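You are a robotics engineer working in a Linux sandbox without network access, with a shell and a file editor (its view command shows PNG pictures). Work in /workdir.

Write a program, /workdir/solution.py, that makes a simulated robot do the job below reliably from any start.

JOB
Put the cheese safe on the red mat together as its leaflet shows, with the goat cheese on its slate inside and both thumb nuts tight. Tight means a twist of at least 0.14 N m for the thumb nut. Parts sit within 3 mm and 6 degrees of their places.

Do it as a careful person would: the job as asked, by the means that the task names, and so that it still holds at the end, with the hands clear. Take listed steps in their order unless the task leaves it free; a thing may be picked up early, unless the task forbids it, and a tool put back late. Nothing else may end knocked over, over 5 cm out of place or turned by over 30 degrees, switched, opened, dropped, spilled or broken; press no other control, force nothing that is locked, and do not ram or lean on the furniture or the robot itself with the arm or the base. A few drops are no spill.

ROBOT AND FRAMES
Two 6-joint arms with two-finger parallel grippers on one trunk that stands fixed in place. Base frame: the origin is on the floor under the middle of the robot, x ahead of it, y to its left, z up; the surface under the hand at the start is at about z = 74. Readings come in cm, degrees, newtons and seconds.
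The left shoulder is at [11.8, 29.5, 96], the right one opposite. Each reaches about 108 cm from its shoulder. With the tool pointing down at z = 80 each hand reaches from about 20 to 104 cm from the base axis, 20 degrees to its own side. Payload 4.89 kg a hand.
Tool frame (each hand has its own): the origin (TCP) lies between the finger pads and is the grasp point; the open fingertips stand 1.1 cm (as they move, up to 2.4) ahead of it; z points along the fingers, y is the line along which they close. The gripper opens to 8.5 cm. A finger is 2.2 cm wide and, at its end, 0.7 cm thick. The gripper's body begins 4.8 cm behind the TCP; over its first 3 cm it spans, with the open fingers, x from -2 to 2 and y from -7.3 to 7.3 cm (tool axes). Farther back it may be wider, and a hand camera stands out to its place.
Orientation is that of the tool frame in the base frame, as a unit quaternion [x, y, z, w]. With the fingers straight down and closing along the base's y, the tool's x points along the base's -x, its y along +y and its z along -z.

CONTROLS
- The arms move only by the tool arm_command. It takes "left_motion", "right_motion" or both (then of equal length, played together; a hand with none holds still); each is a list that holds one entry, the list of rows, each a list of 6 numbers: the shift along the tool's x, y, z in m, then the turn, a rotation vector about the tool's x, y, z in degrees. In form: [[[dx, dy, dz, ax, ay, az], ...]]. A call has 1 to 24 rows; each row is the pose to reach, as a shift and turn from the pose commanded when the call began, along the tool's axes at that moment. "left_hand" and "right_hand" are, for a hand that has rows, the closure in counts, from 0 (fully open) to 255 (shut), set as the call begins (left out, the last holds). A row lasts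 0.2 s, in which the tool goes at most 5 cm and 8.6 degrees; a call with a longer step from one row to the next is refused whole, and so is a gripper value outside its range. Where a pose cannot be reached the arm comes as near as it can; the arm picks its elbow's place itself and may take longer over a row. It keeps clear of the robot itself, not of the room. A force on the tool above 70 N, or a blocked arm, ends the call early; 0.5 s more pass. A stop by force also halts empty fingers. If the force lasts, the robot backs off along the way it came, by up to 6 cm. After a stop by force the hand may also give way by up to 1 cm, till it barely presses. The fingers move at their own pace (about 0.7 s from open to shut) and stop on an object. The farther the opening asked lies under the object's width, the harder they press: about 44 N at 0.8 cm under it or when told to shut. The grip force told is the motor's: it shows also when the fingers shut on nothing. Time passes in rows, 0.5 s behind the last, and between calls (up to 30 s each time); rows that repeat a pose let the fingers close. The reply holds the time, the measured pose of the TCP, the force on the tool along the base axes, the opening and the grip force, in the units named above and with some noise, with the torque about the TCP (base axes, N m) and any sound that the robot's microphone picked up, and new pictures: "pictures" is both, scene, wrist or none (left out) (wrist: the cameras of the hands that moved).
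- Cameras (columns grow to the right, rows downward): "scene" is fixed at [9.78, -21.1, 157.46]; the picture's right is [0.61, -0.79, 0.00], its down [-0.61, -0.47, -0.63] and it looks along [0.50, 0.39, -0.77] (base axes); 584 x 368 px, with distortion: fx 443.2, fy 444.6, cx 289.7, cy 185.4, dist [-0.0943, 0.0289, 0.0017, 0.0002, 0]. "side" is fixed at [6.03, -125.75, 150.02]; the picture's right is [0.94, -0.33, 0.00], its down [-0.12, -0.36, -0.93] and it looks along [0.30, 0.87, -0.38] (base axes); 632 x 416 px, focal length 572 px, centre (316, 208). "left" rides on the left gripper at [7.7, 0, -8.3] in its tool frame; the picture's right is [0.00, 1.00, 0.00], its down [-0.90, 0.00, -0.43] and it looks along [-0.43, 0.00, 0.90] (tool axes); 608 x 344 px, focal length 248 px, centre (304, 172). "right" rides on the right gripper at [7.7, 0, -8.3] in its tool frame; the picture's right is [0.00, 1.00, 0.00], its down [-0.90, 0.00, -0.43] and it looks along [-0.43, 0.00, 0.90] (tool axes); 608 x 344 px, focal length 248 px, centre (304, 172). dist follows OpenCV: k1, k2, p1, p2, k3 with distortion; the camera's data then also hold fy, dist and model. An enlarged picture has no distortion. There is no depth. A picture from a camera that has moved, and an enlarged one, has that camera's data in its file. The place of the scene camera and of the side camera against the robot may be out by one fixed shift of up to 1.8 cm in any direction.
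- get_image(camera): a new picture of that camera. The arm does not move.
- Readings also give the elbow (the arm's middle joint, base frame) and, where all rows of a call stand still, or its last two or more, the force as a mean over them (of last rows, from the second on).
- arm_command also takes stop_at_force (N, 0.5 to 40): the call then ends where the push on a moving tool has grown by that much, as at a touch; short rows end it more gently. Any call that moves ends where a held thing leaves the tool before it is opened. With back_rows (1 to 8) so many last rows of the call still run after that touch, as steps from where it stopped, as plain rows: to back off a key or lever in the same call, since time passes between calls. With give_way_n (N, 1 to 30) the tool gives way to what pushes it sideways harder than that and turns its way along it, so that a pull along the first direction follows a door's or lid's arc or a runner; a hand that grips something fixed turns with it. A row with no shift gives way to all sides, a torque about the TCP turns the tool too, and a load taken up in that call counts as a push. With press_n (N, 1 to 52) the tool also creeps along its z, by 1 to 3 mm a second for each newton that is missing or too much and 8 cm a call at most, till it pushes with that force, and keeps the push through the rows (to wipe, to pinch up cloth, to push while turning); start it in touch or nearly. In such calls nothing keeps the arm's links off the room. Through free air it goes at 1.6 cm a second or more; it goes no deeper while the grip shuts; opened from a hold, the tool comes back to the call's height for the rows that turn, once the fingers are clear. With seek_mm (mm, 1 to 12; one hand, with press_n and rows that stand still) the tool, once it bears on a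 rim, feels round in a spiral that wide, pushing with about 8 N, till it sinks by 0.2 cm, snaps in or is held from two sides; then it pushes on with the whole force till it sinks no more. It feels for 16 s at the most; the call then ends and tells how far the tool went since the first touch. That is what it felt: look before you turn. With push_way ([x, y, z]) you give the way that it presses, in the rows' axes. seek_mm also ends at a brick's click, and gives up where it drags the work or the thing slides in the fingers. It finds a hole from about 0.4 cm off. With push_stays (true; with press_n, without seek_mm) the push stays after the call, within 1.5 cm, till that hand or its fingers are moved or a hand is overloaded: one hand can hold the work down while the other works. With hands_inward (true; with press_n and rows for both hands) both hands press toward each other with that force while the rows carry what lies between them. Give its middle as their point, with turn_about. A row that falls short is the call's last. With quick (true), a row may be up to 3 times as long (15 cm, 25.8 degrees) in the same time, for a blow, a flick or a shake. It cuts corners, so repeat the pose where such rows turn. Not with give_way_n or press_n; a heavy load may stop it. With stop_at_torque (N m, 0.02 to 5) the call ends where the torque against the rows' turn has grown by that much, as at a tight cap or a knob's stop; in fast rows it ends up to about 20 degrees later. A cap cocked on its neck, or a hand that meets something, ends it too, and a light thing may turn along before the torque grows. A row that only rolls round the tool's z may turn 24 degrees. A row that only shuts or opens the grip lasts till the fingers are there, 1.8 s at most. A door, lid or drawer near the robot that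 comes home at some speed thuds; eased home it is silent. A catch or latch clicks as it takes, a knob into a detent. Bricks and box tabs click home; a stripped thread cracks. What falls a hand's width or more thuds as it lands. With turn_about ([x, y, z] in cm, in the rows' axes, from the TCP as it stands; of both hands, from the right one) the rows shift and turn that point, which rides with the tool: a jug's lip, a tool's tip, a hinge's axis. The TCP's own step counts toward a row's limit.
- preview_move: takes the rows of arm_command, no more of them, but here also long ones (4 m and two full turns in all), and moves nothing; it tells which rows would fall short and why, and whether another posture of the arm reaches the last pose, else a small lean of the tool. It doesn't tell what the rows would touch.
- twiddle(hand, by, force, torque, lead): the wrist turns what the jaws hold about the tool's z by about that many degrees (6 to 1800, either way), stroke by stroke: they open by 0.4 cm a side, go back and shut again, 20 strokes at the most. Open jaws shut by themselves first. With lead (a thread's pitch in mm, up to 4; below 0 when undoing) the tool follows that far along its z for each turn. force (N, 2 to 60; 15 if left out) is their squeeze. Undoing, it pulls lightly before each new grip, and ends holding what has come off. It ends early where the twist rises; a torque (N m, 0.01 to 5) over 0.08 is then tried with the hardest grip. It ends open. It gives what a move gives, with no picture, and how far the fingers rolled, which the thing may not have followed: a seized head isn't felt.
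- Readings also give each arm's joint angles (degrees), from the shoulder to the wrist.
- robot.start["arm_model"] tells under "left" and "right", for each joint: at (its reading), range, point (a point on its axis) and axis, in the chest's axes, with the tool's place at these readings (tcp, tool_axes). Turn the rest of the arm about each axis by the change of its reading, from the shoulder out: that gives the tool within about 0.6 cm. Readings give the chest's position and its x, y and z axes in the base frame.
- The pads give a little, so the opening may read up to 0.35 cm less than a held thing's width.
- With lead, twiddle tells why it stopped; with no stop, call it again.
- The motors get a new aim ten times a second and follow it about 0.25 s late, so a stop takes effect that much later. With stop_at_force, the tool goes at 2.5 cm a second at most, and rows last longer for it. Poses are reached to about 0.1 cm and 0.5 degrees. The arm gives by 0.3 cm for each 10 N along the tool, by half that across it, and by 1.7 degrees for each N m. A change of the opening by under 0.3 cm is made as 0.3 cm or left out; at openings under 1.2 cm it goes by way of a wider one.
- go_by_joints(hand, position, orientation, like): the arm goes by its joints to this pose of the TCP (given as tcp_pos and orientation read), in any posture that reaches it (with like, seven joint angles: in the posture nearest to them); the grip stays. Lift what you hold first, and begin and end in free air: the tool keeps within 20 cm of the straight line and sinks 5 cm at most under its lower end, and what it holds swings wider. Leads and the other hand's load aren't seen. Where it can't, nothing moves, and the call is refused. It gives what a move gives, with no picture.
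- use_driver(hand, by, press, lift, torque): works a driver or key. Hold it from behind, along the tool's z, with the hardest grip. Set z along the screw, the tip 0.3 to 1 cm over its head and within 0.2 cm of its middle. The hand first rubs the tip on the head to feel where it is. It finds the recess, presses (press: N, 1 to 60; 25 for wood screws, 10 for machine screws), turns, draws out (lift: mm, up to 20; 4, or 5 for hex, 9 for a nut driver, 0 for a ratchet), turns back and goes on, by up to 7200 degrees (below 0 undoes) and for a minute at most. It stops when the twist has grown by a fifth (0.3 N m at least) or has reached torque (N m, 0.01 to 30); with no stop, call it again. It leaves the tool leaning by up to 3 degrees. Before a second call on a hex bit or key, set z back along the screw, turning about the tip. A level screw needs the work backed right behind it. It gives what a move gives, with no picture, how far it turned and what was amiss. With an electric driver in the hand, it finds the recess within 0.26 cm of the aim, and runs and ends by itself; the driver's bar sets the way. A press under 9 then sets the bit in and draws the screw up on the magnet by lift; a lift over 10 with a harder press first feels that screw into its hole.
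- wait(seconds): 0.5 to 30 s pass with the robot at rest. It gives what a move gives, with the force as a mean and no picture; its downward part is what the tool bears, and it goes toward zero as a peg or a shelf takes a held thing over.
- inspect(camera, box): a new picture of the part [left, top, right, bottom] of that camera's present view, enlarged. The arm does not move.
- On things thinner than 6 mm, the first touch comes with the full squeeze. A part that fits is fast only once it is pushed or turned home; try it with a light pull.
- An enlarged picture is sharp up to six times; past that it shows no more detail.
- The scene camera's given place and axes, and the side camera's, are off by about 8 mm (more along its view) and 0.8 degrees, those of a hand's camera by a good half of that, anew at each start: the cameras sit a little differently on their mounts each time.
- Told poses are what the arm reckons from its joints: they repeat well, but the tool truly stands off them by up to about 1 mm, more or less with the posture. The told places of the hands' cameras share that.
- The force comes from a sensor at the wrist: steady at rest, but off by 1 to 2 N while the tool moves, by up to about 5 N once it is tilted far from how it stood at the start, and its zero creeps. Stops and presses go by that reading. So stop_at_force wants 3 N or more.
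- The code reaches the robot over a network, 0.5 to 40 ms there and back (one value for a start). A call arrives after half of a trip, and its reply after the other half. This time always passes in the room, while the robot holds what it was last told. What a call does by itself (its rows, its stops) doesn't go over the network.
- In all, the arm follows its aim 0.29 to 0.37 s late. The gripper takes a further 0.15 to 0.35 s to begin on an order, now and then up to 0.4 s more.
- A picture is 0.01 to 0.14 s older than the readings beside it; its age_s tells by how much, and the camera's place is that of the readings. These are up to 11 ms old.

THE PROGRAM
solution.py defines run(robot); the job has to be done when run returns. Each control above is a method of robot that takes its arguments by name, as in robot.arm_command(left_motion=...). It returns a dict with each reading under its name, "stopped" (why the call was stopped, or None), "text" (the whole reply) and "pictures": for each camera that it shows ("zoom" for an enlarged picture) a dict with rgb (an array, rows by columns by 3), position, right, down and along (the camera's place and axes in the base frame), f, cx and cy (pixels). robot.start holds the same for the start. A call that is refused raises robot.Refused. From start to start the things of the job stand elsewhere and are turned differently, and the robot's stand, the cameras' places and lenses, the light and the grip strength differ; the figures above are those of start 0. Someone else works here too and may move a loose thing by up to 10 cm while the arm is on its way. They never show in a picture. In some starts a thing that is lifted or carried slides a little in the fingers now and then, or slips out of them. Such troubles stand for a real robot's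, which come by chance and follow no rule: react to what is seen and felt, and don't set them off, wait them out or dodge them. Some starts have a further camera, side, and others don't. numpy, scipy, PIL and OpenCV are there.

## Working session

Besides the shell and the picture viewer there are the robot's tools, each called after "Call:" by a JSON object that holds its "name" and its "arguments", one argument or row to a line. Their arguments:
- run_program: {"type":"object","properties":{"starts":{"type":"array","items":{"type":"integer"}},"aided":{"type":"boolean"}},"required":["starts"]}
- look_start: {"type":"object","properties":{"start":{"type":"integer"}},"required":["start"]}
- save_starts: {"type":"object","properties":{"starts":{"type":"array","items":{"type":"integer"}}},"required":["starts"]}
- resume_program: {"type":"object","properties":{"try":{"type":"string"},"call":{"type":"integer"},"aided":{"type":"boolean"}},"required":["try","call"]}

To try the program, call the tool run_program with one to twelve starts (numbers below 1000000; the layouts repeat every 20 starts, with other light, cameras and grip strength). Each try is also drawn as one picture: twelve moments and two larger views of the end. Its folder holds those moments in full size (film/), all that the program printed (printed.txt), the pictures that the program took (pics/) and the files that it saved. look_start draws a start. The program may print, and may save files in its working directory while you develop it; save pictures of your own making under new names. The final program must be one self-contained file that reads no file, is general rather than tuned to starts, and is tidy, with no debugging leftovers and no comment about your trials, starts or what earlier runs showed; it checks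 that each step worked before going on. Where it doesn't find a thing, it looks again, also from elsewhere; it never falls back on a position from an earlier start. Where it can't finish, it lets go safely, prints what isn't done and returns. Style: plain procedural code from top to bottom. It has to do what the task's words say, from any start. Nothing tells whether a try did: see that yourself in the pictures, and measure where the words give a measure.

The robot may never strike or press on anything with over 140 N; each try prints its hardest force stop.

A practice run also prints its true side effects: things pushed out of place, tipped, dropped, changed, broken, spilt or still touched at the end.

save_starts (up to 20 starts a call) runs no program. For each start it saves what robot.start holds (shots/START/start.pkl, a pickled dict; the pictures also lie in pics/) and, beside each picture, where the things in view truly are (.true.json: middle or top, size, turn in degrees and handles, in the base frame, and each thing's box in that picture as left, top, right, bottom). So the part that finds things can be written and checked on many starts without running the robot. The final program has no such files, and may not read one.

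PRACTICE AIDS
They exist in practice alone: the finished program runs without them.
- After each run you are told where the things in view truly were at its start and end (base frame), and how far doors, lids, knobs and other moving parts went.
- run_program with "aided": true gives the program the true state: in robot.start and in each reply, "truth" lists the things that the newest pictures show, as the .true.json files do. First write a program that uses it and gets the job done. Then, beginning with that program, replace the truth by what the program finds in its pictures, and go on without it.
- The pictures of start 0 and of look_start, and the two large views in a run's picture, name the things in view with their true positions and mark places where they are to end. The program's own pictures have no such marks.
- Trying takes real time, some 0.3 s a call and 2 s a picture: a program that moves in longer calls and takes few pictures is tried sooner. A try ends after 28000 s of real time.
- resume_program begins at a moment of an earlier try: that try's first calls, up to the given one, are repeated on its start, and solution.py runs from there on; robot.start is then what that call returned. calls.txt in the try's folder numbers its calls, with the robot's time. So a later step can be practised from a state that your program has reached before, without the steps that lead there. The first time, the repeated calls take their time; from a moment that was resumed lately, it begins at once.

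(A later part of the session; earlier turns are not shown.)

View /tmp/a.jpg

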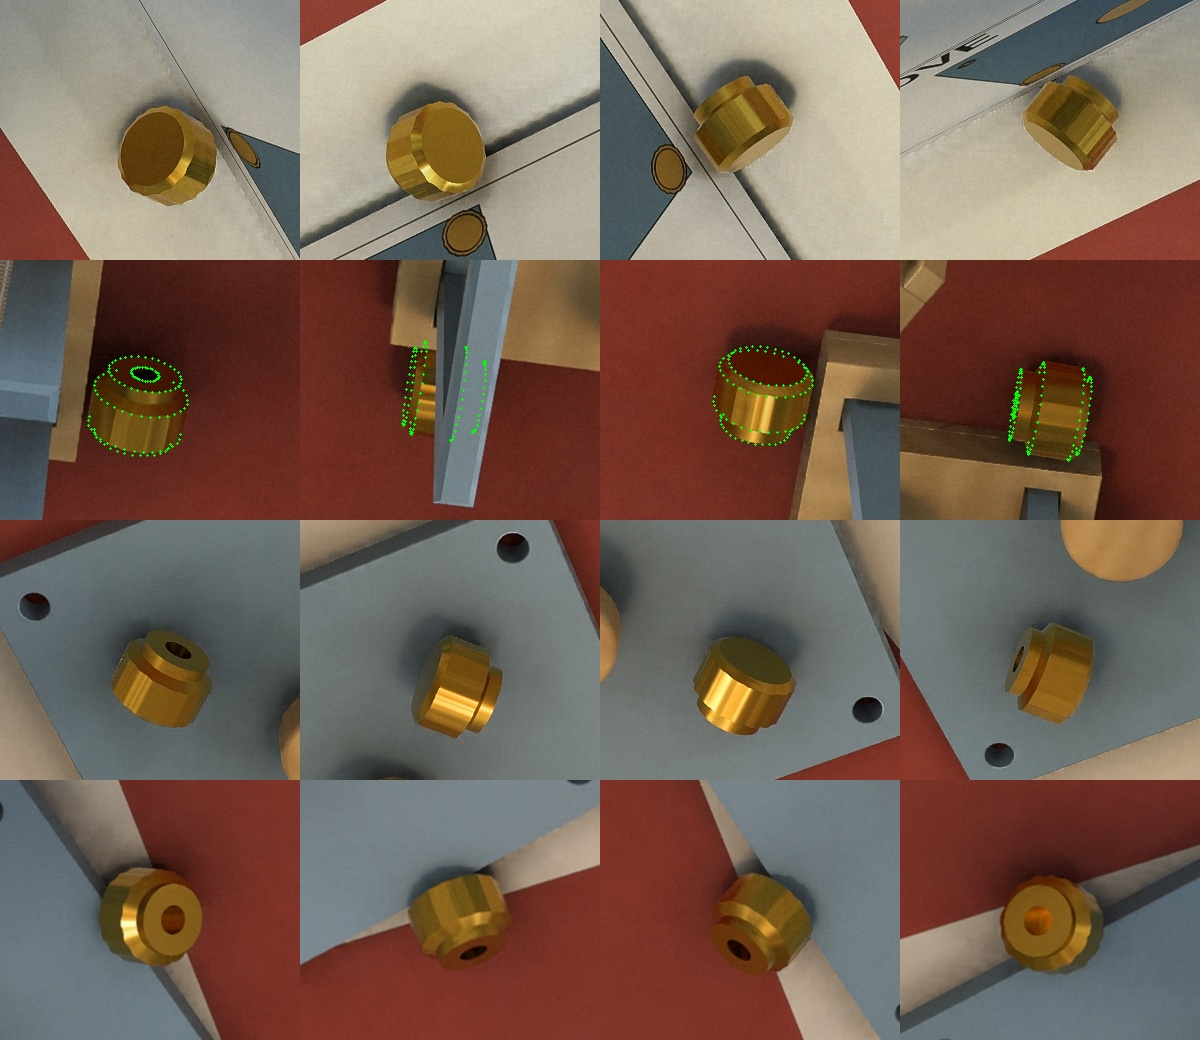

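```bash
cd /workdir; ls; wc -l src/*; cat src/a_base.py src/b_arm.py
```

```text
dev
pics
runs
shots
solution.py
src
start0
  210 src/a_base.py
  121 src/b_arm.py
  168 src/c_see.py
  216 src/d_find.py
   20 src/d_truth.py
  696 src/e_steps.py
   59 src/z_debug.py
 1490 total
"""Puts the cheese safe together: slate, cheese, four gauze panels, roof and two thumb nuts.

Lengths are in cm, angles in degrees, and a pose is a 4 x 4 matrix. A part's origin is the middle of its foot.
"""
from contextlib import suppress
from itertools import product
from types import SimpleNamespace

import cv2
import numpy as np
from numpy.linalg import inv, norm
from scipy.ndimage import distance_transform_edt
from scipy.spatial.transform import Rotation


class Setback(Exception):
    """A step went wrong in a way that a fresh look and another try may mend."""


# ---------------------------------------------------------------- poses

def shift(x=0.0, y=0.0, z=0.0):
    pose = np.eye(4)
    pose[:3, 3] = x, y, z
    return pose


def turn(x=0.0, y=0.0, z=0.0):
    pose = np.eye(4)
    pose[:3, :3] = Rotation.from_rotvec([x, y, z], degrees=True).as_matrix()
    return pose


def from_vector(vector):
    return shift(*vector[:3]) @ turn(*vector[3:])


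def to_vector(pose):
    return np.r_[pose[:3, 3], Rotation.from_matrix(pose[:3, :3]).as_rotvec(degrees=True)]


def apply(pose, points):
    return np.asarray(points, float) @ pose[:3, :3].T + pose[:3, 3]


def yaw_of(pose):
    return np.degrees(np.arctan2(pose[1, 0] - pose[0, 1], pose[0, 0] + pose[1, 1]))


def wrap(angle, period=360):
    return (angle + period / 2) % period - period / 2


def apart(one, other):
    return norm(one[:2, 3] - other[:2, 3])


def at_height(pose, z):
    return shift(z=z - pose[2, 3]) @ pose


def tilt_of(pose):
    return np.degrees(np.arccos(np.clip(pose[2, 2], -1, 1)))


def upright(pose):
    return shift(*pose[:3, 3]) @ turn(z=yaw_of(pose))


# ---------------------------------------------------------------- the robot

TABLE = 74.0
TRAVEL_HEIGHT = 97.5
DOWN = turn(y=180)
CAMERA = shift(7.7, 0, -8.3) @ turn(y=-25.54) @ turn(z=90)
OPEN = 8.5


def tips_ahead(opening):
    """How far the fingertips stand ahead of the TCP."""
    return np.interp(opening, [1.1, 2.5, 4.5, 6.5, 8.5], [2.43, 2.39, 2.18, 1.75, 1.1])


def finger_boxes(opening):
    inner, tip = opening / 2, tips_ahead(opening)
    half = [box(-1.25, 1.25, inner - 0.1, inner + 1.3, -2.0, tip + 0.15),
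            box(-2.0, 2.0, inner + 0.1, inner + 3.0, -5.0, tip - 3.6),
            box(-2.0, 2.0, inner + 0.1, 7.3, -9.0, -3.5)]
    return np.array(half + [moved_box(turn(z=180), b) for b in half])


def hand_boxes(opening):
    body = [box(-3.0, 3.0, -4.0, 4.0, -20, -7.8), box(-3.9, 6.5, -3.0, 3.0, -20, -9.3),
            box(-6.4, -3.0, -2.0, 2.0, -20, -8.3), box(6.3, 10.3, -1.6, 1.6, -20, -7.4)]
    return np.vstack([finger_boxes(opening), body])


# ---------------------------------------------------------------- the parts
# An edge sample is a point, the edge's direction and the extents of the two faces that meet there.

def box(x0, x1, y0, y1, z0, z1):
    return np.array([[x0, y0, z0], [x1, y1, z1]], float)


def slab(half_x, half_y, z0, z1):
    return box(-half_x, half_x, -half_y, half_y, z0, z1)


def moved_box(pose, corners):
    return np.sort(apply(pose, corners), axis=0)


def corners_of(low, high):
    return np.array(list(product(*zip(low, high))))


def box_edges(corners, most=16):
    size, samples = corners[1] - corners[0], []
    for axis, end_a, end_b in product(range(3), (0, 1), (0, 1)):
        along, a, b = np.roll(np.diag(size), -axis, axis=0)
        count = int(np.clip(size[axis] / 0.2, 2, most))
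        for s in (np.arange(count) + 1) / (count + 1) if size[axis] else ():
            point = corners[0] + s * along + end_a * a + end_b * b
            samples.append([point, along / size[axis], a * (1 - 2 * end_a), b * (1 - 2 * end_b)])
    return np.array(samples)


def ring_edges(radius, z, count, x=0.0, y=0.0):
    angles = np.linspace(0, 2 * np.pi, count, endpoint=False)
    out = np.c_[np.cos(angles), np.sin(angles), np.zeros(count)]
    return np.stack([radius * out + (x, y, z), np.cross((0, 0, 1), out), 0 * out, 0 * out], axis=1)


def make_part(name, solids, edges, **facts):
    solids, edges = np.array(solids), np.vstack(edges)
    return SimpleNamespace(name=name, solids=solids, edges=edges, top=max(solids.max(axis=(0, 1))[2], facts['face']),
                           **facts)


# A tint is a redness, a yellowness and a brightness against the table's white, and the spread of each.
PLAIN = (0.0, 0.0, -0.4), (0.2, 0.25, 0.85)
BARE = (0.0, 0.0, -0.15), (0.17, 0.22, 0.6)
RED_MAT = (0.76, 0.15, -1.15), (0.22, 0.28, 0.65)
YELLOW_MAT = (0.18, 0.82, -0.42), (0.17, 0.35, 0.6)
WOOD = (0.18, 0.38, -0.26), (0.1, 0.16, 0.4)
BLUE = (-0.2, -0.16, -0.28), (0.13, 0.13, 0.45)
STONE = (-0.03, -0.07, -0.98), (0.1, 0.1, 0.32)
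LABEL = (0.0, 0.05, 0.12), (0.2, 0.2, 0.3)
BRASS = (0.16, 1.05, -0.4), (0.3, 0.75, 1.0)

QUARTERS = (0, 90, 180, 270)
POST = 5.45
POST_TOP = 9.8
STUD_TOP = 11.4
ROOF_PLATE = 0.85
CORNERS = [(POST, POST), (-POST, POST), (-POST, -POST), (POST, -POST)]
BASE = slab(6.4, 6.4, 0, 1.2)
POSTS = [moved_box(turn(z=quarter), piece) for quarter in QUARTERS for piece in (
    box(4.8, 6.1, 4.8, 6.1, 1.2, POST_TOP), box(4.3, 4.85, 4.3, 4.85, 1.2, POST_TOP),
    box(4.3, 4.8, 5.65, 6.1, 1.2, POST_TOP), box(5.65, 6.1, 4.3, 4.8, 1.2, POST_TOP))]
PINS = [moved_box(shift(x, y), slab(0.33, 0.33, POST_TOP, STUD_TOP)) for x, y in CORNERS]

# Of each part: its top's colour and height (face), the turn after which it repeats (0 if round) and the heights at
# which it may rest (feet); its width between the fingers, their gape before, their squeeze and their tips' height.
FRAME = make_part(
    'frame', [BASE] + POSTS + PINS,
    [box_edges(BASE, 24), box_edges(slab(2.86, 2.86, 1.2, 1.2), 6)] + [box_edges(b, 7) for b in POSTS],
    tint=WOOD, face=1.2, period=90)
SLATE = make_part(
    'slate', [slab(2.8, 2.8, 0.1, 1.3)], [box_edges(slab(2.8, 2.8, 0.1, 1.3), 20)],
    tint=STONE, face=1.3, period=90, feet=(0, 1.0), width=5.6, gape=7.0, squeeze=1.0, tips=0.3)
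CHEESE = make_part(
    'cheese', [slab(1.7, 1.7, 0, 2.8)], [ring_edges(radius, 2.8, 36) for radius in (1.85, 2.02, 2.38)],
    tint=LABEL, face=2.8, period=0, feet=(0, 2.1), width=4.75, gape=6.4, squeeze=0.3, tips=0.5)
PANEL = make_part(
    'panel', [slab(4.75, 0.35, 0.14, 8.36), slab(4.61, 0.21, 0, 8.5)],
    [box_edges(slab(4.75, 0.35, 0.14, 8.36), 20), box_edges(slab(4.61, 0.21, 8.5, 8.5), 6)]
    + [box_edges(box(-3.55, 3.55, y, y, 1.05, 7.45), 4) for y in (-0.35, 0.35)],
    tint=BLUE, face=8.4, period=180, feet=(0.5, 1.2), width=0.7, gape=2.6, squeeze=0.7, tips=6.0)
ROOF = make_part(
    'roof', [slab(6.4, 6.4, 0, ROOF_PLATE), slab(1.3, 1.3, ROOF_PLATE, 3.2)],
    [box_edges(slab(6.4, 6.4, 0, ROOF_PLATE), 24)] + [ring_edges(0.34, ROOF_PLATE, 12, x, y) for x, y in CORNERS],
    tint=BLUE, face=ROOF_PLATE, period=90, feet=(0, POST_TOP, STUD_TOP), width=2.6, gape=4.6, squeeze=1.2, tips=1.25)
NUT = make_part(
    'thumb nut', [slab(0.75, 0.75, 0, 1.39), slab(1.0, 0.38, 0, 1.39), slab(0.38, 1.0, 0, 1.39)],
    [ring_edges(0.9, 1.6, 32), ring_edges(1.07, 1.4, 32), ring_edges(1.07, 0.48, 32)],
    tint=BRASS, face=1.5, period=0, feet=(0, POST_TOP + ROOF_PLATE), width=2.16, gape=3.8, squeeze=1.0, tips=0.35)
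TUMBLED_NUT = make_part(
    'tumbled nut', [slab(0.58, 0.58, -0.94, 0.66)] + [slab(x, y, -0.46, 0.46) for x, y in (
        (1.03, 0.28), (0.92, 0.53), (0.75, 0.75), (0.53, 0.92), (0.28, 1.03))],
    [ring_edges(radius, z, 32) for radius, z in ((0.9, 0.66), (1.07, 0.46), (1.07, -0.46), (0.82, -0.94), (0.32, -0.94))],
    face=0.66, period=0)
STUD_TIP = make_part('stud tip', [slab(0.1, 0.1, -0.5, 0)], [ring_edges(0.2, 0, 32)], face=0, period=0)

# A panel's middle, its four rails, points along them about the middle, and the turns that map it onto itself.
MIDDLE = shift(z=4.25)
RAILS = np.array([box(-4.75, 4.75, -0.35, 0.35, z, z + 1.05) for z in (0, 7.45)]
                 + [box(x, x + 1.2, -0.35, 0.35, 0, 8.5) for x in (-4.75, 3.55)])
RING = np.array([(x, 0, z) for x in np.linspace(-4.15, 4.15, 11) for z in np.linspace(-3.73, 3.73, 10)
                 if abs(x) > 4 or abs(z) > 3.6])
FLIPS = [MIDDLE @ turn(*angles) @ inv(MIDDLE) for angles in 180 * np.eye(4, 3)]

# The middle of a nut that stands, is upside down or lies on its side, and which of its axes is then vertical.
NUT_RESTS = (shift(z=0.94), 2), (shift(z=0.66) @ turn(y=180), 2), (shift(z=1.07) @ turn(y=90), 0)

# The leaflet's steps, with each part's seat on the frame. The brass studs are on the posts (+, +) and (-, -).
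STEPS = ([(SLATE, shift(z=0.8)), (CHEESE, shift(z=2.1))]
         + [(PANEL, turn(z=quarter) @ shift(0, 5.25, 1.2)) for quarter in QUARTERS]
         + [(ROOF, shift(z=POST_TOP))]
         + [(NUT, shift(x, y, POST_TOP + ROOF_PLATE)) for x, y in CORNERS[::2]])


# ---------------------------------------------------------------- moving an arm

def new_hand(robot, name):
    hand = SimpleNamespace(robot=robot, name=name, side=1 if name == 'left' else -1, drift=np.zeros(3),
                           mount=np.eye(4), lens=robot.start['pictures'][name], white=None, table=TABLE, part=None,
                           grip=None, source=None)
    note(hand, robot.start)
    return hand


def note(hand, reply):
    """Takes over the hand's readings."""
    hand.tool = shift(*(reply[hand.name + '_tcp_pos'] + hand.drift))
    hand.tool[:3, :3] = Rotation.from_quat(reply[hand.name + '_orientation']).as_matrix()
    hand.opening = reply[hand.name + '_opening']
    hand.reply = reply
    return reply


def arm_plane(hand, tool):
    """The heading of the plane in which the arm folds at this pose, and the reach that it has to spare."""
    x, y, z = apply(tool, (0, 0, -24.2)) - (6, 42 * hand.side, 96)
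    distance = max(np.hypot(x, y), 14)
    heading = np.degrees(np.arctan2(y, x) + hand.side * np.arcsin(13.3 / distance))
    return heading, 81.7 - np.hypot(np.sqrt(distance ** 2 - 13.3 ** 2) - 10, z)


def spare_reach(hand, tool):
    return arm_plane(hand, tool)[1]


def within_reach(hand, tool):
    toward = np.r_[(6, 42 * hand.side) - tool[:2, 3], 0]
    while spare_reach(hand, tool) < 0.8:
        tool = shift(*(0.25 * toward / norm(toward))) @ tool
    return tool


def wrist_roll(hand, tool):
    return wrap(yaw_of(tool @ DOWN) - arm_plane(hand, tool)[0])


def play(hand, poses, **options):
    rows = [to_vector(inv(hand.tool) @ pose) / (100, 100, 100, 1, 1, 1) for pose in poses]
    reply = note(hand, hand.robot.arm_command(**{hand.name + '_motion': [np.array(rows).tolist()]}, **options))
    if hand.part and hand.opening < hand.part.width - 0.22:
        name, hand.part = hand.part.name, None
        raise Setback(f'the {name} slipped out of the fingers')
    return reply


def line(hand, goal, step):
    """Poses on the straight way to the goal. The wrist never rolls through the end of its range."""
    start = hand.tool
    yaw0, yaw1 = (arm_plane(hand, pose)[0] + wrist_roll(hand, pose) for pose in (start, goal))
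    lean = to_vector(inv(turn(z=-yaw0) @ start) @ turn(z=-yaw1) @ goal)[3:]
    way = goal[:3, 3] - start[:3, 3]
    count = int(max(norm(way) / step, (abs(yaw1 - yaw0) + norm(lean)) / 8)) + 1
    poses = []
    for s in np.arange(1, count + 1) / count:
        poses.append(turn(z=s * (yaw1 - yaw0)) @ start @ turn(*(s * lean)))
        poses[-1][:3, 3] = start[:3, 3] + s * way
    return poses


def move(hand, goal, step=4.0, **options):
    """Moves straight to the goal. Tells whether it got there without being stopped."""
    for _ in range(12):
        poses = line(hand, goal, step)
        last = len(poses) <= 21
        if play(hand, poses + [goal] * 2 if last else poses[:20], **options)['stopped']:
            return False
        if last:
            return norm(hand.tool[:3, 3] - goal[:3, 3]) < 0.6
    return False


def travel(hand, goal):
    """Goes to the goal over the top of everything on the table, and feels its way down."""
    low = goal[2, 3] < TRAVEL_HEIGHT - 0.5
    if apart(hand.tool, goal) > 1.5 or norm(to_vector(inv(hand.tool) @ goal)[3:]) > 10:
        rise(hand)
        if low:
            move(hand, within_reach(hand, at_height(goal, TRAVEL_HEIGHT)))
    if not (move(hand, goal, 0.5, stop_at_force=6.0) if low else move(hand, goal)):
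        raise Setback(f'the {hand.name} hand was stopped on its way')


def rise(hand):
    for z, step in ((min(hand.tool[2, 3] + 1.5, 94), 0.5), (94, 2.5), (TRAVEL_HEIGHT, 2.5)):
        if hand.tool[2, 3] < z - 0.5:
            move(hand, within_reach(hand, at_height(hand.tool, z)), step)


def settle(hand, goal, points, within):
    """Lands on the goal again and again until the points (tool axes) are that near their places, seen from above."""
    for attempt in range(16):
        miss = apply(goal, points) - apply(hand.tool, points)
        if norm(miss[:, :2], axis=1).max() < within * (1 + attempt / 10) and abs(miss[:, 2].mean()) < 0.15:
            return
        angle = 2.4 * attempt
        aside = shift(0.3 * np.cos(angle), 0.3 * np.sin(angle), 0.4) @ goal @ turn(np.sin(angle), np.cos(angle), 1.5)
        play(hand, [aside, aside, goal, goal, goal])


def lower(hand, z, step, force=4.0):
    """Goes straight down to that height, or until it touches. Tells whether it got there."""
    return move(hand, at_height(hand.tool, z), step, stop_at_force=force)


def set_fingers(hand, opening):
    counts = int(np.clip(round((OPEN - opening) * 30), 0, 255))
    play(hand, [hand.tool] * 6, **{hand.name + '_hand': counts})


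def park(hand):
    place = shift(38, 48 * hand.side, 106) @ DOWN
    if apart(hand.tool, place) > 1:
        travel(hand, place)
```

```bash
cd /workdir; cat src/c_see.py
```

```text
# ---------------------------------------------------------------- measuring in pictures

def look(hand, points=None):
    """A picture of the hand's camera; with points, an enlarged one of the region that they span."""
    if points is None:
        reply = hand.robot.get_image(camera=hand.name)
        picture = reply['pictures'][hand.name]
    else:
        height, width = hand.lens['rgb'].shape[:2]
        spots = project(hand.lens, apply(inv(hand.tool @ CAMERA @ hand.mount), points))
        half = np.clip(np.ptp(spots, axis=0) / 2 + 4, (width / 12, height / 12), (width / 2, height / 2))
        middle = np.clip((spots.min(0) + spots.max(0)) / 2, half, (width, height) - half)
        reply = hand.robot.inspect(camera=hand.name, box=[int(v) for v in (*(middle - half), *(middle + half))])
        picture = reply['pictures']['zoom']
    told = shift(*picture['position'])
    told[:3, :3] = Rotation.from_matrix(np.c_[picture['right'], picture['down'], picture['along']]).as_matrix()
    tool = told @ inv(CAMERA)
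    hand.drift += tool[:3, 3] - hand.tool[:3, 3]
    hand.tool = tool
    return SimpleNamespace(lens=picture, told=told, pose=told @ hand.mount, tool=tool, white=hand.white,
                           image=cv2.GaussianBlur(picture['rgb'].astype(np.float32), (0, 0), 0.7),
                           blinds=[(tool, finger_boxes(hand.opening))])


def project(lens, points):
    """Pixels of points that are given in the camera's axes."""
    return lens['f'] * points[..., :2] / np.maximum(points[..., 2:], 0.5) + (lens['cx'], lens['cy'])


def sample(image, spots):
    spots = (spots - 0.5).astype(np.float32)
    return cv2.remap(image, spots[..., 0], spots[..., 1], cv2.INTER_CUBIC, borderMode=cv2.BORDER_REPLICATE)


def in_sight(view, points, blinds=(), margin=3):
    """Which points lie in the picture with none of the blinds, each a pose and its boxes, in front of them."""
    spots = project(view.lens, apply(inv(view.pose), points))
    seen = ((spots > margin) & (spots < np.array(view.image.shape[1::-1]) - margin)).all(axis=1)
    for pose, boxes in [*view.blinds, *blinds]:
        local = apply(inv(pose), points)[:, None]
        ray = apply(inv(pose), view.pose[:3, 3]) - local + 1e-9
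        near, far = (boxes[:, 0] + 0.012 - local) / ray, (boxes[:, 1] - 0.012 - local) / ray
        enter, leave = np.minimum(near, far).max(axis=2), np.maximum(near, far).min(axis=2)
        seen &= ~((leave > np.maximum(enter, 0)) & (enter < 1)).any(axis=1)
    return seen


def visible_edges(view, part, pose, blinds=()):
    """The part's edge points that show clearly, their pixels and normals, and the pixels to a cm there."""
    edges = part.edges[in_sight(view, apply(pose, part.edges[:, 0]), [(pose, part.solids), *blinds])]
    to_camera = inv(view.pose) @ pose
    spots, ahead, beyond_a, beyond_b = (project(view.lens, apply(to_camera, edges[:, 0] + offset))
                                        for offset in (0, 0.01 * edges[:, 1], edges[:, 2], edges[:, 3]))
    normals = (ahead - spots)[:, ::-1] * (1, -1) / (norm(ahead - spots, axis=1, keepdims=True) + 1e-9)
    clear = np.ones(len(edges), bool)
    to_eye = inv(to_camera)[:3, 3] - edges[:, 0]
    for beyond, inward in ((beyond_a, edges[:, 3]), (beyond_b, edges[:, 2])):
        faces_us = (inward * to_eye).sum(axis=1) < 0
        clear &= ~(faces_us & (abs(((beyond - spots) * normals).sum(axis=1)) < 3))
    scale = view.lens['f'] / apply(to_camera, edges[:, 0])[:, 2]
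    return edges[clear, 0], spots[clear], normals[clear], scale[clear]


def match_edges(view, part, pose, span, blinds):
    """Pairs each visible edge point with the best edge in the picture within span (cm) across it."""
    points, spots, normals, scale = visible_edges(view, part, pose, blinds)
    if len(points) < 5:
        return None
    reach = np.maximum(span * scale, 1.5)
    steps = np.arange(-np.ceil(reach.max()) - 2, np.ceil(reach.max()) + 2.1, 0.5)
    across = spots[:, None] + steps[:, None] * normals[:, None]
    profile = sum(sample(view.image, across + k * normals[:, None, ::-1] * (1, -1)) for k in (-1.5, 0, 1.5)) / 3
    slope, steps = norm(profile[:, 2:] - profile[:, :-2], axis=2), steps[2:-2]
    before, here, after = slope[:, :-2], slope[:, 1:-1], slope[:, 2:]
    peaks = here * ((here >= before) & (here > after) & (abs(steps) <= reach[:, None]))
    best = np.arange(len(points)), (peaks * np.exp(-(steps / reach[:, None]) ** 2)).argmax(axis=1)
    bend = np.minimum(before[best] - 2 * here[best] + after[best], -1e-6)
    offset = steps[best[1]] + np.clip(0.25 * (before[best] - after[best]) / bend, -0.5, 0.5)
    return SimpleNamespace(view=view, points=points, spots=spots + offset[:, None] * normals, normals=normals,
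                           scale=scale, weight=np.clip((peaks[best] - 3) / 12, 0, 1))


def edge_errors(match, camera, pose):
    spots = project(match.view.lens, apply(inv(camera) @ pose, match.points))
    return ((spots - match.spots) * match.normals).sum(axis=1) / match.scale


def solve(matches, errors_of, values, slack, span):
    """Robust least squares. The values are expected at zero, give or take their slack."""
    trust = np.concatenate([m.weight * 30 / max(len(m.points), 100) / (0.015 ** 2 + (0.4 / m.scale) ** 2)
                            for m in matches])
    prior = np.diag(1 / np.square(slack))
    errors = errors_of(values)
    slopes = np.array([errors_of(values + 1e-4 * unit) - errors for unit in np.eye(len(values))]).T / 1e-4
    change = np.zeros(len(values))
    for _ in range(6):
        weighted = slopes.T * trust / (1 + ((errors + slopes @ change) / (0.35 * span)) ** 2)
        change = -np.linalg.solve(weighted @ slopes + prior, weighted @ errors + prior @ values)
    return values + change


def fit(views, part, guess, slack, blinds=(), spans=(0.35, 0.2, 0.1, 0.06, 0.06)):
    """Lays the part's edges on those in the pictures. Gives its pose, the share of edges found, and the matches."""
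    values = np.zeros(6)
    for span in spans:
        matches = [match_edges(view, part, guess @ from_vector(values), span, blinds) for view in views]
        matches = [match for match in matches if match]
        if not matches:
            return guess, 0.0, []
        values = solve(matches, lambda v: np.concatenate(
            [edge_errors(m, m.view.pose, guess @ from_vector(v)) for m in matches]), values, slack, span)
    pose = guess @ from_vector(values)
    found = [(m.weight > 0.15) & (abs(edge_errors(m, m.view.pose, pose)) < 0.03 + 0.5 / m.scale) for m in matches]
    return pose, np.concatenate(found).mean(), matches


def edge_field(image, blur):
    """For each pixel, how clearly an edge runs near it, times the cosine and sine of twice its normal's angle."""
    dx, dy = (cv2.Sobel(image, cv2.CV_32F, *order, scale=1 / 8) for order in ((1, 0), (0, 1)))
    field = np.dstack([(dx * dx - dy * dy).sum(axis=2), 2 * (dx * dy).sum(axis=2)])
    return cv2.GaussianBlur(field / ((dx * dx + dy * dy).sum(axis=2, keepdims=True) + 50), (0, 0), blur)


def seek(views, part, guess, radius, swing, blinds=(), step=0.2, axis=2):
    """Tries turns of the guess about one of its axes, with shifts across it. Gives the pose whose edges fit best."""
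    pixels = [step * view.lens['f'] / max(apply(inv(view.pose), guess[:3, 3])[2], 5) for view in views]
    fields = [edge_field(view.image, max(0.5 * size, 0.6)) @ (1, 1j) for view, size in zip(views, pixels)]
    ticks = step * np.arange(-round(radius / step), round(radius / step) + 1)
    offsets = np.insert([pair for pair in product(ticks, ticks) if norm(pair) < radius + 0.01], axis, 0, axis=1)
    stride = np.degrees(1.5 * step / abs(part.edges[:, 0]).max())
    turns = int(swing / stride + 0.5)
    best = -1.0, guess
    for angle in stride * np.arange(-turns, turns + 1):
        pose, hits = guess @ turn(*(angle * np.eye(3)[axis])), []
        for view, field in zip(views, fields):
            points, _, normals, _ = visible_edges(view, part, pose, blinds)
            few = slice(None, None, len(points) // 200 + 1)
            spots = project(view.lens, apply(inv(view.pose) @ pose, points[few] + offsets[:, None])).astype(int)
            seen = field[spots[..., 1].clip(0, field.shape[0] - 1), spots[..., 0].clip(0, field.shape[1] - 1)]
            hits.append((seen * (normals[few, 0] - 1j * normals[few, 1]) ** 2).real)
        hits = np.hstack(hits)
        if hits.shape[1] >= 5 and hits.mean(axis=1).max() > best[0]:
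            best = hits.mean(axis=1).max(), pose @ shift(*offsets[hits.mean(axis=1).argmax()])
    return best[1]


def locate(views, part, guess, radius, swing, slack, blinds=(), axis=2):
    """Measures a part that is near the guess. Gives its pose and the share of its edges found."""
    slack = slack if part.period else (*slack[:5], 0.01)
    swing = swing if part.period or axis != 2 else 0
    starts = guess, seek(views[:1], part, guess, radius, swing, blinds, 0.1, axis)
    results = [fit(views, part, start, slack, blinds, (0.2, 0.1, 0.06, 0.06)) for start in starts]
    pose, share, matches = max(results, key=lambda result: result[1])
    return pose, share if sum(len(match.points) for match in matches) > 24 else 0.0


def outline(part, pose, margin=0.0):
    """The corners of a box round the part."""
    low, high = part.edges[:, 0].min(axis=0) - margin, part.edges[:, 0].max(axis=0) + margin
    return apply(pose, corners_of(low, high))


def eye_pose(target, distance, yaw, slant):
    """The tool's pose from which the camera looks at the target, slanting away from straight down."""
    camera = shift(*target) @ turn(z=yaw) @ turn(y=-slant) @ DOWN @ shift(z=-distance) @ turn(z=90)
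    return camera @ inv(CAMERA)
```

```bash
cd /workdir; cat src/d_find.py
```

```text
# ---------------------------------------------------------------- finding things on the table

CELL = 0.25
PLAN = np.stack(np.meshgrid(np.arange(22, 100, CELL), np.arange(-62, 52, CELL), indexing='ij'), axis=-1)


def table_white(view):
    pixels = view.image[::4, ::4].reshape(-1, 3)
    low, high = np.percentile(pixels.min(axis=1), (75, 95))
    return np.median(pixels[(pixels.min(axis=1) >= low) & (pixels.min(axis=1) <= high)], axis=0)


def off_tint(image, white, tint):
    """How far each pixel is from a tint, in units of the tint's spread."""
    red, green, blue = np.log(np.maximum(image, 3) / white).transpose(2, 0, 1)
    return norm((np.dstack([red - green, green - blue, green]) - tint[0]) / tint[1], axis=2)


def likeness(view, tint):
    return np.float32(np.exp(-0.5 * off_tint(view.image, table_white(view), tint) ** 4))


def rim_of(part):
    """The edge samples round the part's top."""
    return part.edges[(abs(part.edges[:, 0, 2] - part.face) < 0.15) & (part.edges[:, 1, 2] == 0)]


def shows_tint(view, part, pose):
    spots = project(view.lens, apply(inv(view.pose) @ pose, [rim_of(part)[:, 0] * (0.7, 0.7, 1)]))
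    return np.median(off_tint(sample(view.image, spots), view.white, part.tint)) < 3


def uncovered(view, blinds=(), margin=0.0):
    """Marks the pixels that none of the blinds covers."""
    mask = np.pad(np.ones(np.subtract(view.image.shape[:2], 4), np.float32), 2)
    for pose, boxes in [*view.blinds, *blinds]:
        for low, high in boxes:
            corners = apply(inv(view.pose) @ pose, corners_of(low - margin, high + margin))
            cv2.fillConvexPoly(mask, cv2.convexHull(project(view.lens, corners).astype(np.int32)), 0)
    return mask


def cut_below(boxes, z):
    return np.maximum(boxes[boxes[:, 1, 2] > z], (-np.inf, -np.inf, z))


def from_above(view, image, z, stride=1):
    """Lays the picture on the plan of the table, as if all that it shows were at the height z."""
    plan = PLAN[::stride, ::stride]
    return sample(image, project(view.lens, apply(inv(view.pose), np.dstack([plan, np.full(plan.shape[:2], z)]))))


def likely_places(views, part, foot, blinds=()):
    """Where the part may stand, by the outline and colour of its top. Gives scores and poses, the best first."""
    total, weight = 0, 0.7
    blinds = [(pose, cut_below(boxes, foot + part.face - pose[2, 3])) for pose, boxes in blinds]
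    for view in views:
        image, colour, seen = (from_above(view, layer, foot + part.face) for layer in (
            view.image, likeness(view, part.tint), uncovered(view, blinds, 0.3)))
        total += seen[..., None] * np.dstack([edge_field(image, 0.8), colour])
        weight += seen[..., None]
    rim = rim_of(part)
    reach = norm(rim[:, 0, :2], axis=1).max()
    half, yaws, scores = int(reach / CELL) + 2, np.arange(0, part.period or 1, np.degrees(0.3 / reach)), []
    for yaw in yaws:
        points, along = (apply(turn(z=yaw), rim[:, k])[:, :2] for k in (0, 1))
        kernels = np.zeros((3, 2 * half + 1, 2 * half + 1), np.float32)
        values = along[:, 0] ** 2 - along[:, 1] ** 2, -2 * along[:, 0] * along[:, 1], 1
        for kernel, value, size in zip(kernels, values, (1, 1, 0.7)):
            np.add.at(kernel, tuple(np.rint(size * points / CELL).astype(int).T + half), value / np.float32(len(rim)))
        straight, slanted, colour = (cv2.filter2D(layer, -1, kernel)
                                     for layer, kernel in zip(cv2.split(total / weight), kernels))
        scores.append((straight + slanted) * colour)
    best = np.max(scores, axis=0)
    peaks = zip(*np.nonzero((best == cv2.dilate(best, np.ones((13, 13)))) & (best > 0.03)))
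    return sorted(((best[at], shift(*PLAN[at], foot) @ turn(z=yaws[np.argmax([s[at] for s in scores])]))
                   for at in peaks), key=lambda place: -place[0])


def ground(views, *tints):
    """Marks the places on the plan at which most views show one of these tints."""
    votes = [(np.max([likeness(view, tint) for tint in tints], axis=0) - 0.5) * uncovered(view) for view in views]
    return cv2.medianBlur(sum(from_above(view, vote, TABLE) for view, vote in zip(views, votes)), 5) > 0.2


def table_ends(views):
    """The x of the table's near edge, and of the red mat's far edge, behind which the leaflets lean."""
    near = np.argmax(ground(views, BARE, RED_MAT)[:, 120:-80].mean(axis=1) > 0.4)
    far = len(PLAN) - 1 - np.argmax(ground(views, RED_MAT)[::-1].sum(axis=1) > 10 / CELL)
    return PLAN[[near, far], 0, 0]


def clearing(views):
    """The place in front of the robot that has the most bare table round it, above all to either side."""
    room = np.minimum(distance_transform_edt(ground(views, BARE, RED_MAT), (CELL, 0.6 * CELL)), 10)
    room = (room - 0.05 * norm(PLAN - (44, 0), axis=2)) * (abs(PLAN - (43, 0)) < (9, 20)).all(axis=2)
    return shift(*PLAN[np.unravel_index(room.argmax(), room.shape)], TABLE)


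def clutter(views, near, far):
    """Points on the leaflets and on top of other things: of the space in which every view sees a strange colour."""
    floor, masks = (np.eye(4), [box(near - 25, near + 1.5, -90, 90, TABLE, TABLE)]), []
    for view in views:
        usual = np.max([likeness(view, tint) for tint in (PLAIN, RED_MAT, YELLOW_MAT, WOOD, BLUE)], axis=0)
        strange = cv2.dilate(cv2.erode(np.float32(usual < 0.5), np.ones((5, 5))), np.ones((7, 7)))
        masks.append(np.dstack([strange, 1 - strange]) * uncovered(view, [floor])[..., None])
    solid, top = True, TABLE
    for z in TABLE + np.arange(1, 16):
        strange, usual = cv2.split(sum(from_above(view, mask, z, 2) for view, mask in zip(views, masks)))
        solid = solid & (strange > 0.5) & (usual < 0.5)
        top = top + solid
    top = np.maximum(top, TABLE + np.minimum(1.85 * (PLAN[::2, ::2, 0] - far - 2.5), 27))
    return np.dstack([PLAN[::2, ::2], top])[top > TABLE + 1]


# ---------------------------------------------------------------- finding panels and nuts that have fallen

def blueness(view):
    red, _, blue = np.log(np.maximum(view.image, 3) / view.white).transpose(2, 0, 1)
    return np.float32(np.clip((blue - red - 0.05) / 0.15, 0, 1))


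def blue_space(views, space, blinds):
    """How surely each point of a grid in space looks blue from all sides."""
    total, weight = 0, 0.5
    for view in views:
        spots = project(view.lens, apply(inv(view.pose), space)).reshape(len(space), -1, 2)
        seen = sample(uncovered(view, blinds, 0.2), spots)
        total, weight = total + seen * sample(blueness(view), spots), weight + seen
    return (total / weight).reshape(space.shape[:3]) ** 3


def blue_spots(views, blinds, far):
    """The places on the table at which there is most blue."""
    plan = PLAN[(PLAN[:, 0, 0] > 26) & (PLAN[:, 0, 0] < far + 2)][::2, ::2]
    space = np.stack([np.dstack([plan, np.full(plan.shape[:2], TABLE + z)]) for z in np.arange(0.5, 14)], axis=2)
    blue = cv2.GaussianBlur(blue_space(views, space, blinds).max(axis=2), (0, 0), 7)
    peaks = zip(*np.nonzero((blue == cv2.dilate(blue, np.ones((15, 15)))) & (blue > 0.02)))
    peaks = sorted(peaks, key=lambda at: -blue[at])[:4]
    print('spots', [(plan[at].tolist(), round(float(blue[at]), 3)) for at in peaks])
    return [shift(*plan[at], TABLE) for at in peaks]


def blue_rings(views, centre, blinds):
    """A few different rough poses of a panel's middle near the centre, at which its rails would look bluest."""
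    space = centre + 0.5 * np.mgrid[-28:29, -28:29, -22:23].transpose(1, 2, 3, 0)
    blue, tries = blue_space(views, space, blinds) * (space[..., 2] > TABLE - 0.1), []
    for tilt, spin in product(range(0, 91, 10), range(0, 180, 10)):
        for yaw in np.linspace(0, 360, int(35 * np.sin(np.radians(tilt))) + 2)[1:]:
            attitude = turn(z=yaw) @ turn(x=90 - tilt) @ turn(y=spin)
            cells = np.rint(2 * apply(attitude, RING) + 12).astype(int)
            scores = sum(blue[i:i + 33, j:j + 33, k:k + 21] for i, j, k in cells)
            at = np.add(np.unravel_index(scores.argmax(), scores.shape), 12)
            tries.append((scores.max(), shift(*space[tuple(at)]) @ attitude))
    rings = []
    for _, ring in sorted(tries, key=lambda item: -item[0]):
        if len(rings) < 6 and all(abs(apply(inv(other) @ ring, RING)[:, 1]).max() > 1 for other in rings):
            rings.append(ring)
    return rings


def fit_panel(views, middle, blinds):
    """Tries ever smaller changes of a panel's rough pose, by edges and colour, and then fits its edges."""
    chance = np.random.default_rng(0)
    layers = [(edge_field(view.image, 1.5) @ (1, 1j), blueness(view)) for view in views]
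    for size in 0.8 ** np.arange(10):
        changes, scores = size * chance.normal(size=(200, 6)) * (0.4, 0.4, 0.4, 6, 6, 6), 0
        turns = Rotation.from_rotvec(changes[:, 3:], degrees=True).as_matrix().transpose(0, 2, 1)
        for view, (field, blue) in zip(views, layers):
            points, _, normals, _ = visible_edges(view, PANEL, middle @ inv(MIDDLE), blinds)
            moved = np.vstack([RING, apply(inv(MIDDLE), points)]) @ turns + changes[:, None, :3]
            spots = project(view.lens, apply(inv(view.pose) @ middle, moved)).astype(int)
            at = spots[..., 1].clip(0, blue.shape[0] - 1), spots[..., 0].clip(0, blue.shape[1] - 1)
            scores += (field[at][:, len(RING):] * (normals[:, 0] - 1j * normals[:, 1]) ** 2).real.sum(axis=1)
            scores += 2 * blue[at][:, :len(RING)].sum(axis=1)
        middle = middle @ from_vector(changes[np.argsort(-scores)[:5]].mean(axis=0))
    pose, share, matches = fit(views, PANEL, middle @ inv(MIDDLE), (1, 1, 1, 8, 8, 8), blinds, (0.2, 0.1, 0.06, 0.06))
    return pose, share if sum(len(match.points) for match in matches) > 120 else 0.0


def levelled(panel):
    """A panel that lies nearly flat is pressed flat by the first touch."""
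    tilt = np.degrees(np.cross(panel[:3, 1] * np.sign(panel[2, 1]), (0, 0, 1)))
    middle = shift(*(panel @ MIDDLE)[:3, 3])
    return middle @ turn(*tilt) @ inv(middle) @ panel if norm(tilt) < 7 else panel


def panels_in(views, centre, blinds):
    """The poses of all panels near the centre."""
    found = []
    while len(found) < 4:
        known = blinds + [(pose, RAILS) for pose in found]
        results = [fit_panel(views, ring @ turn(y=spin), known)
                   for ring in blue_rings(views, centre, known) for spin in (0, 90)]
        results = [(pose, share) for pose, share in results if share > 0.62
                   and all(norm((pose - other) @ MIDDLE[:, 3]) > 1 or abs(pose[:, 1] @ other[:, 1]) < 0.99
                           for other in found)]
        if not results:
            break
        found.append(levelled(max(results, key=lambda result: result[1])[0]))
        print('  panel', to_vector(found[-1] @ MIDDLE), np.round([share for _, share in results], 2))
    return found


def nut_in(views, spot, blinds):
    """The pose of the middle of a nut that rests near the spot in any way, or None."""
    results = []
    for rest, axis in NUT_RESTS:
        guess = seek(views, TUMBLED_NUT, spot @ rest, 1.8, 180 * (axis == 0), blinds, 0.12, axis)
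        slack = (0.5, 0.5, 0.5, 8, 1, 0.01) if axis == 0 else (0.5, 0.5, 0.5, 1, 1, 0.01)
        results.append(fit(views, TUMBLED_NUT, guess, slack, blinds, (0.2, 0.1, 0.06, 0.06)))
    print('  nut', [(round(float(share), 2), sum(len(m.points) for m in matches)) for _, share, matches in results])
    pose, share, matches = max(results, key=lambda result: result[1])
    return pose if share > 0.65 and sum(len(match.points) for match in matches) > 60 else None
```

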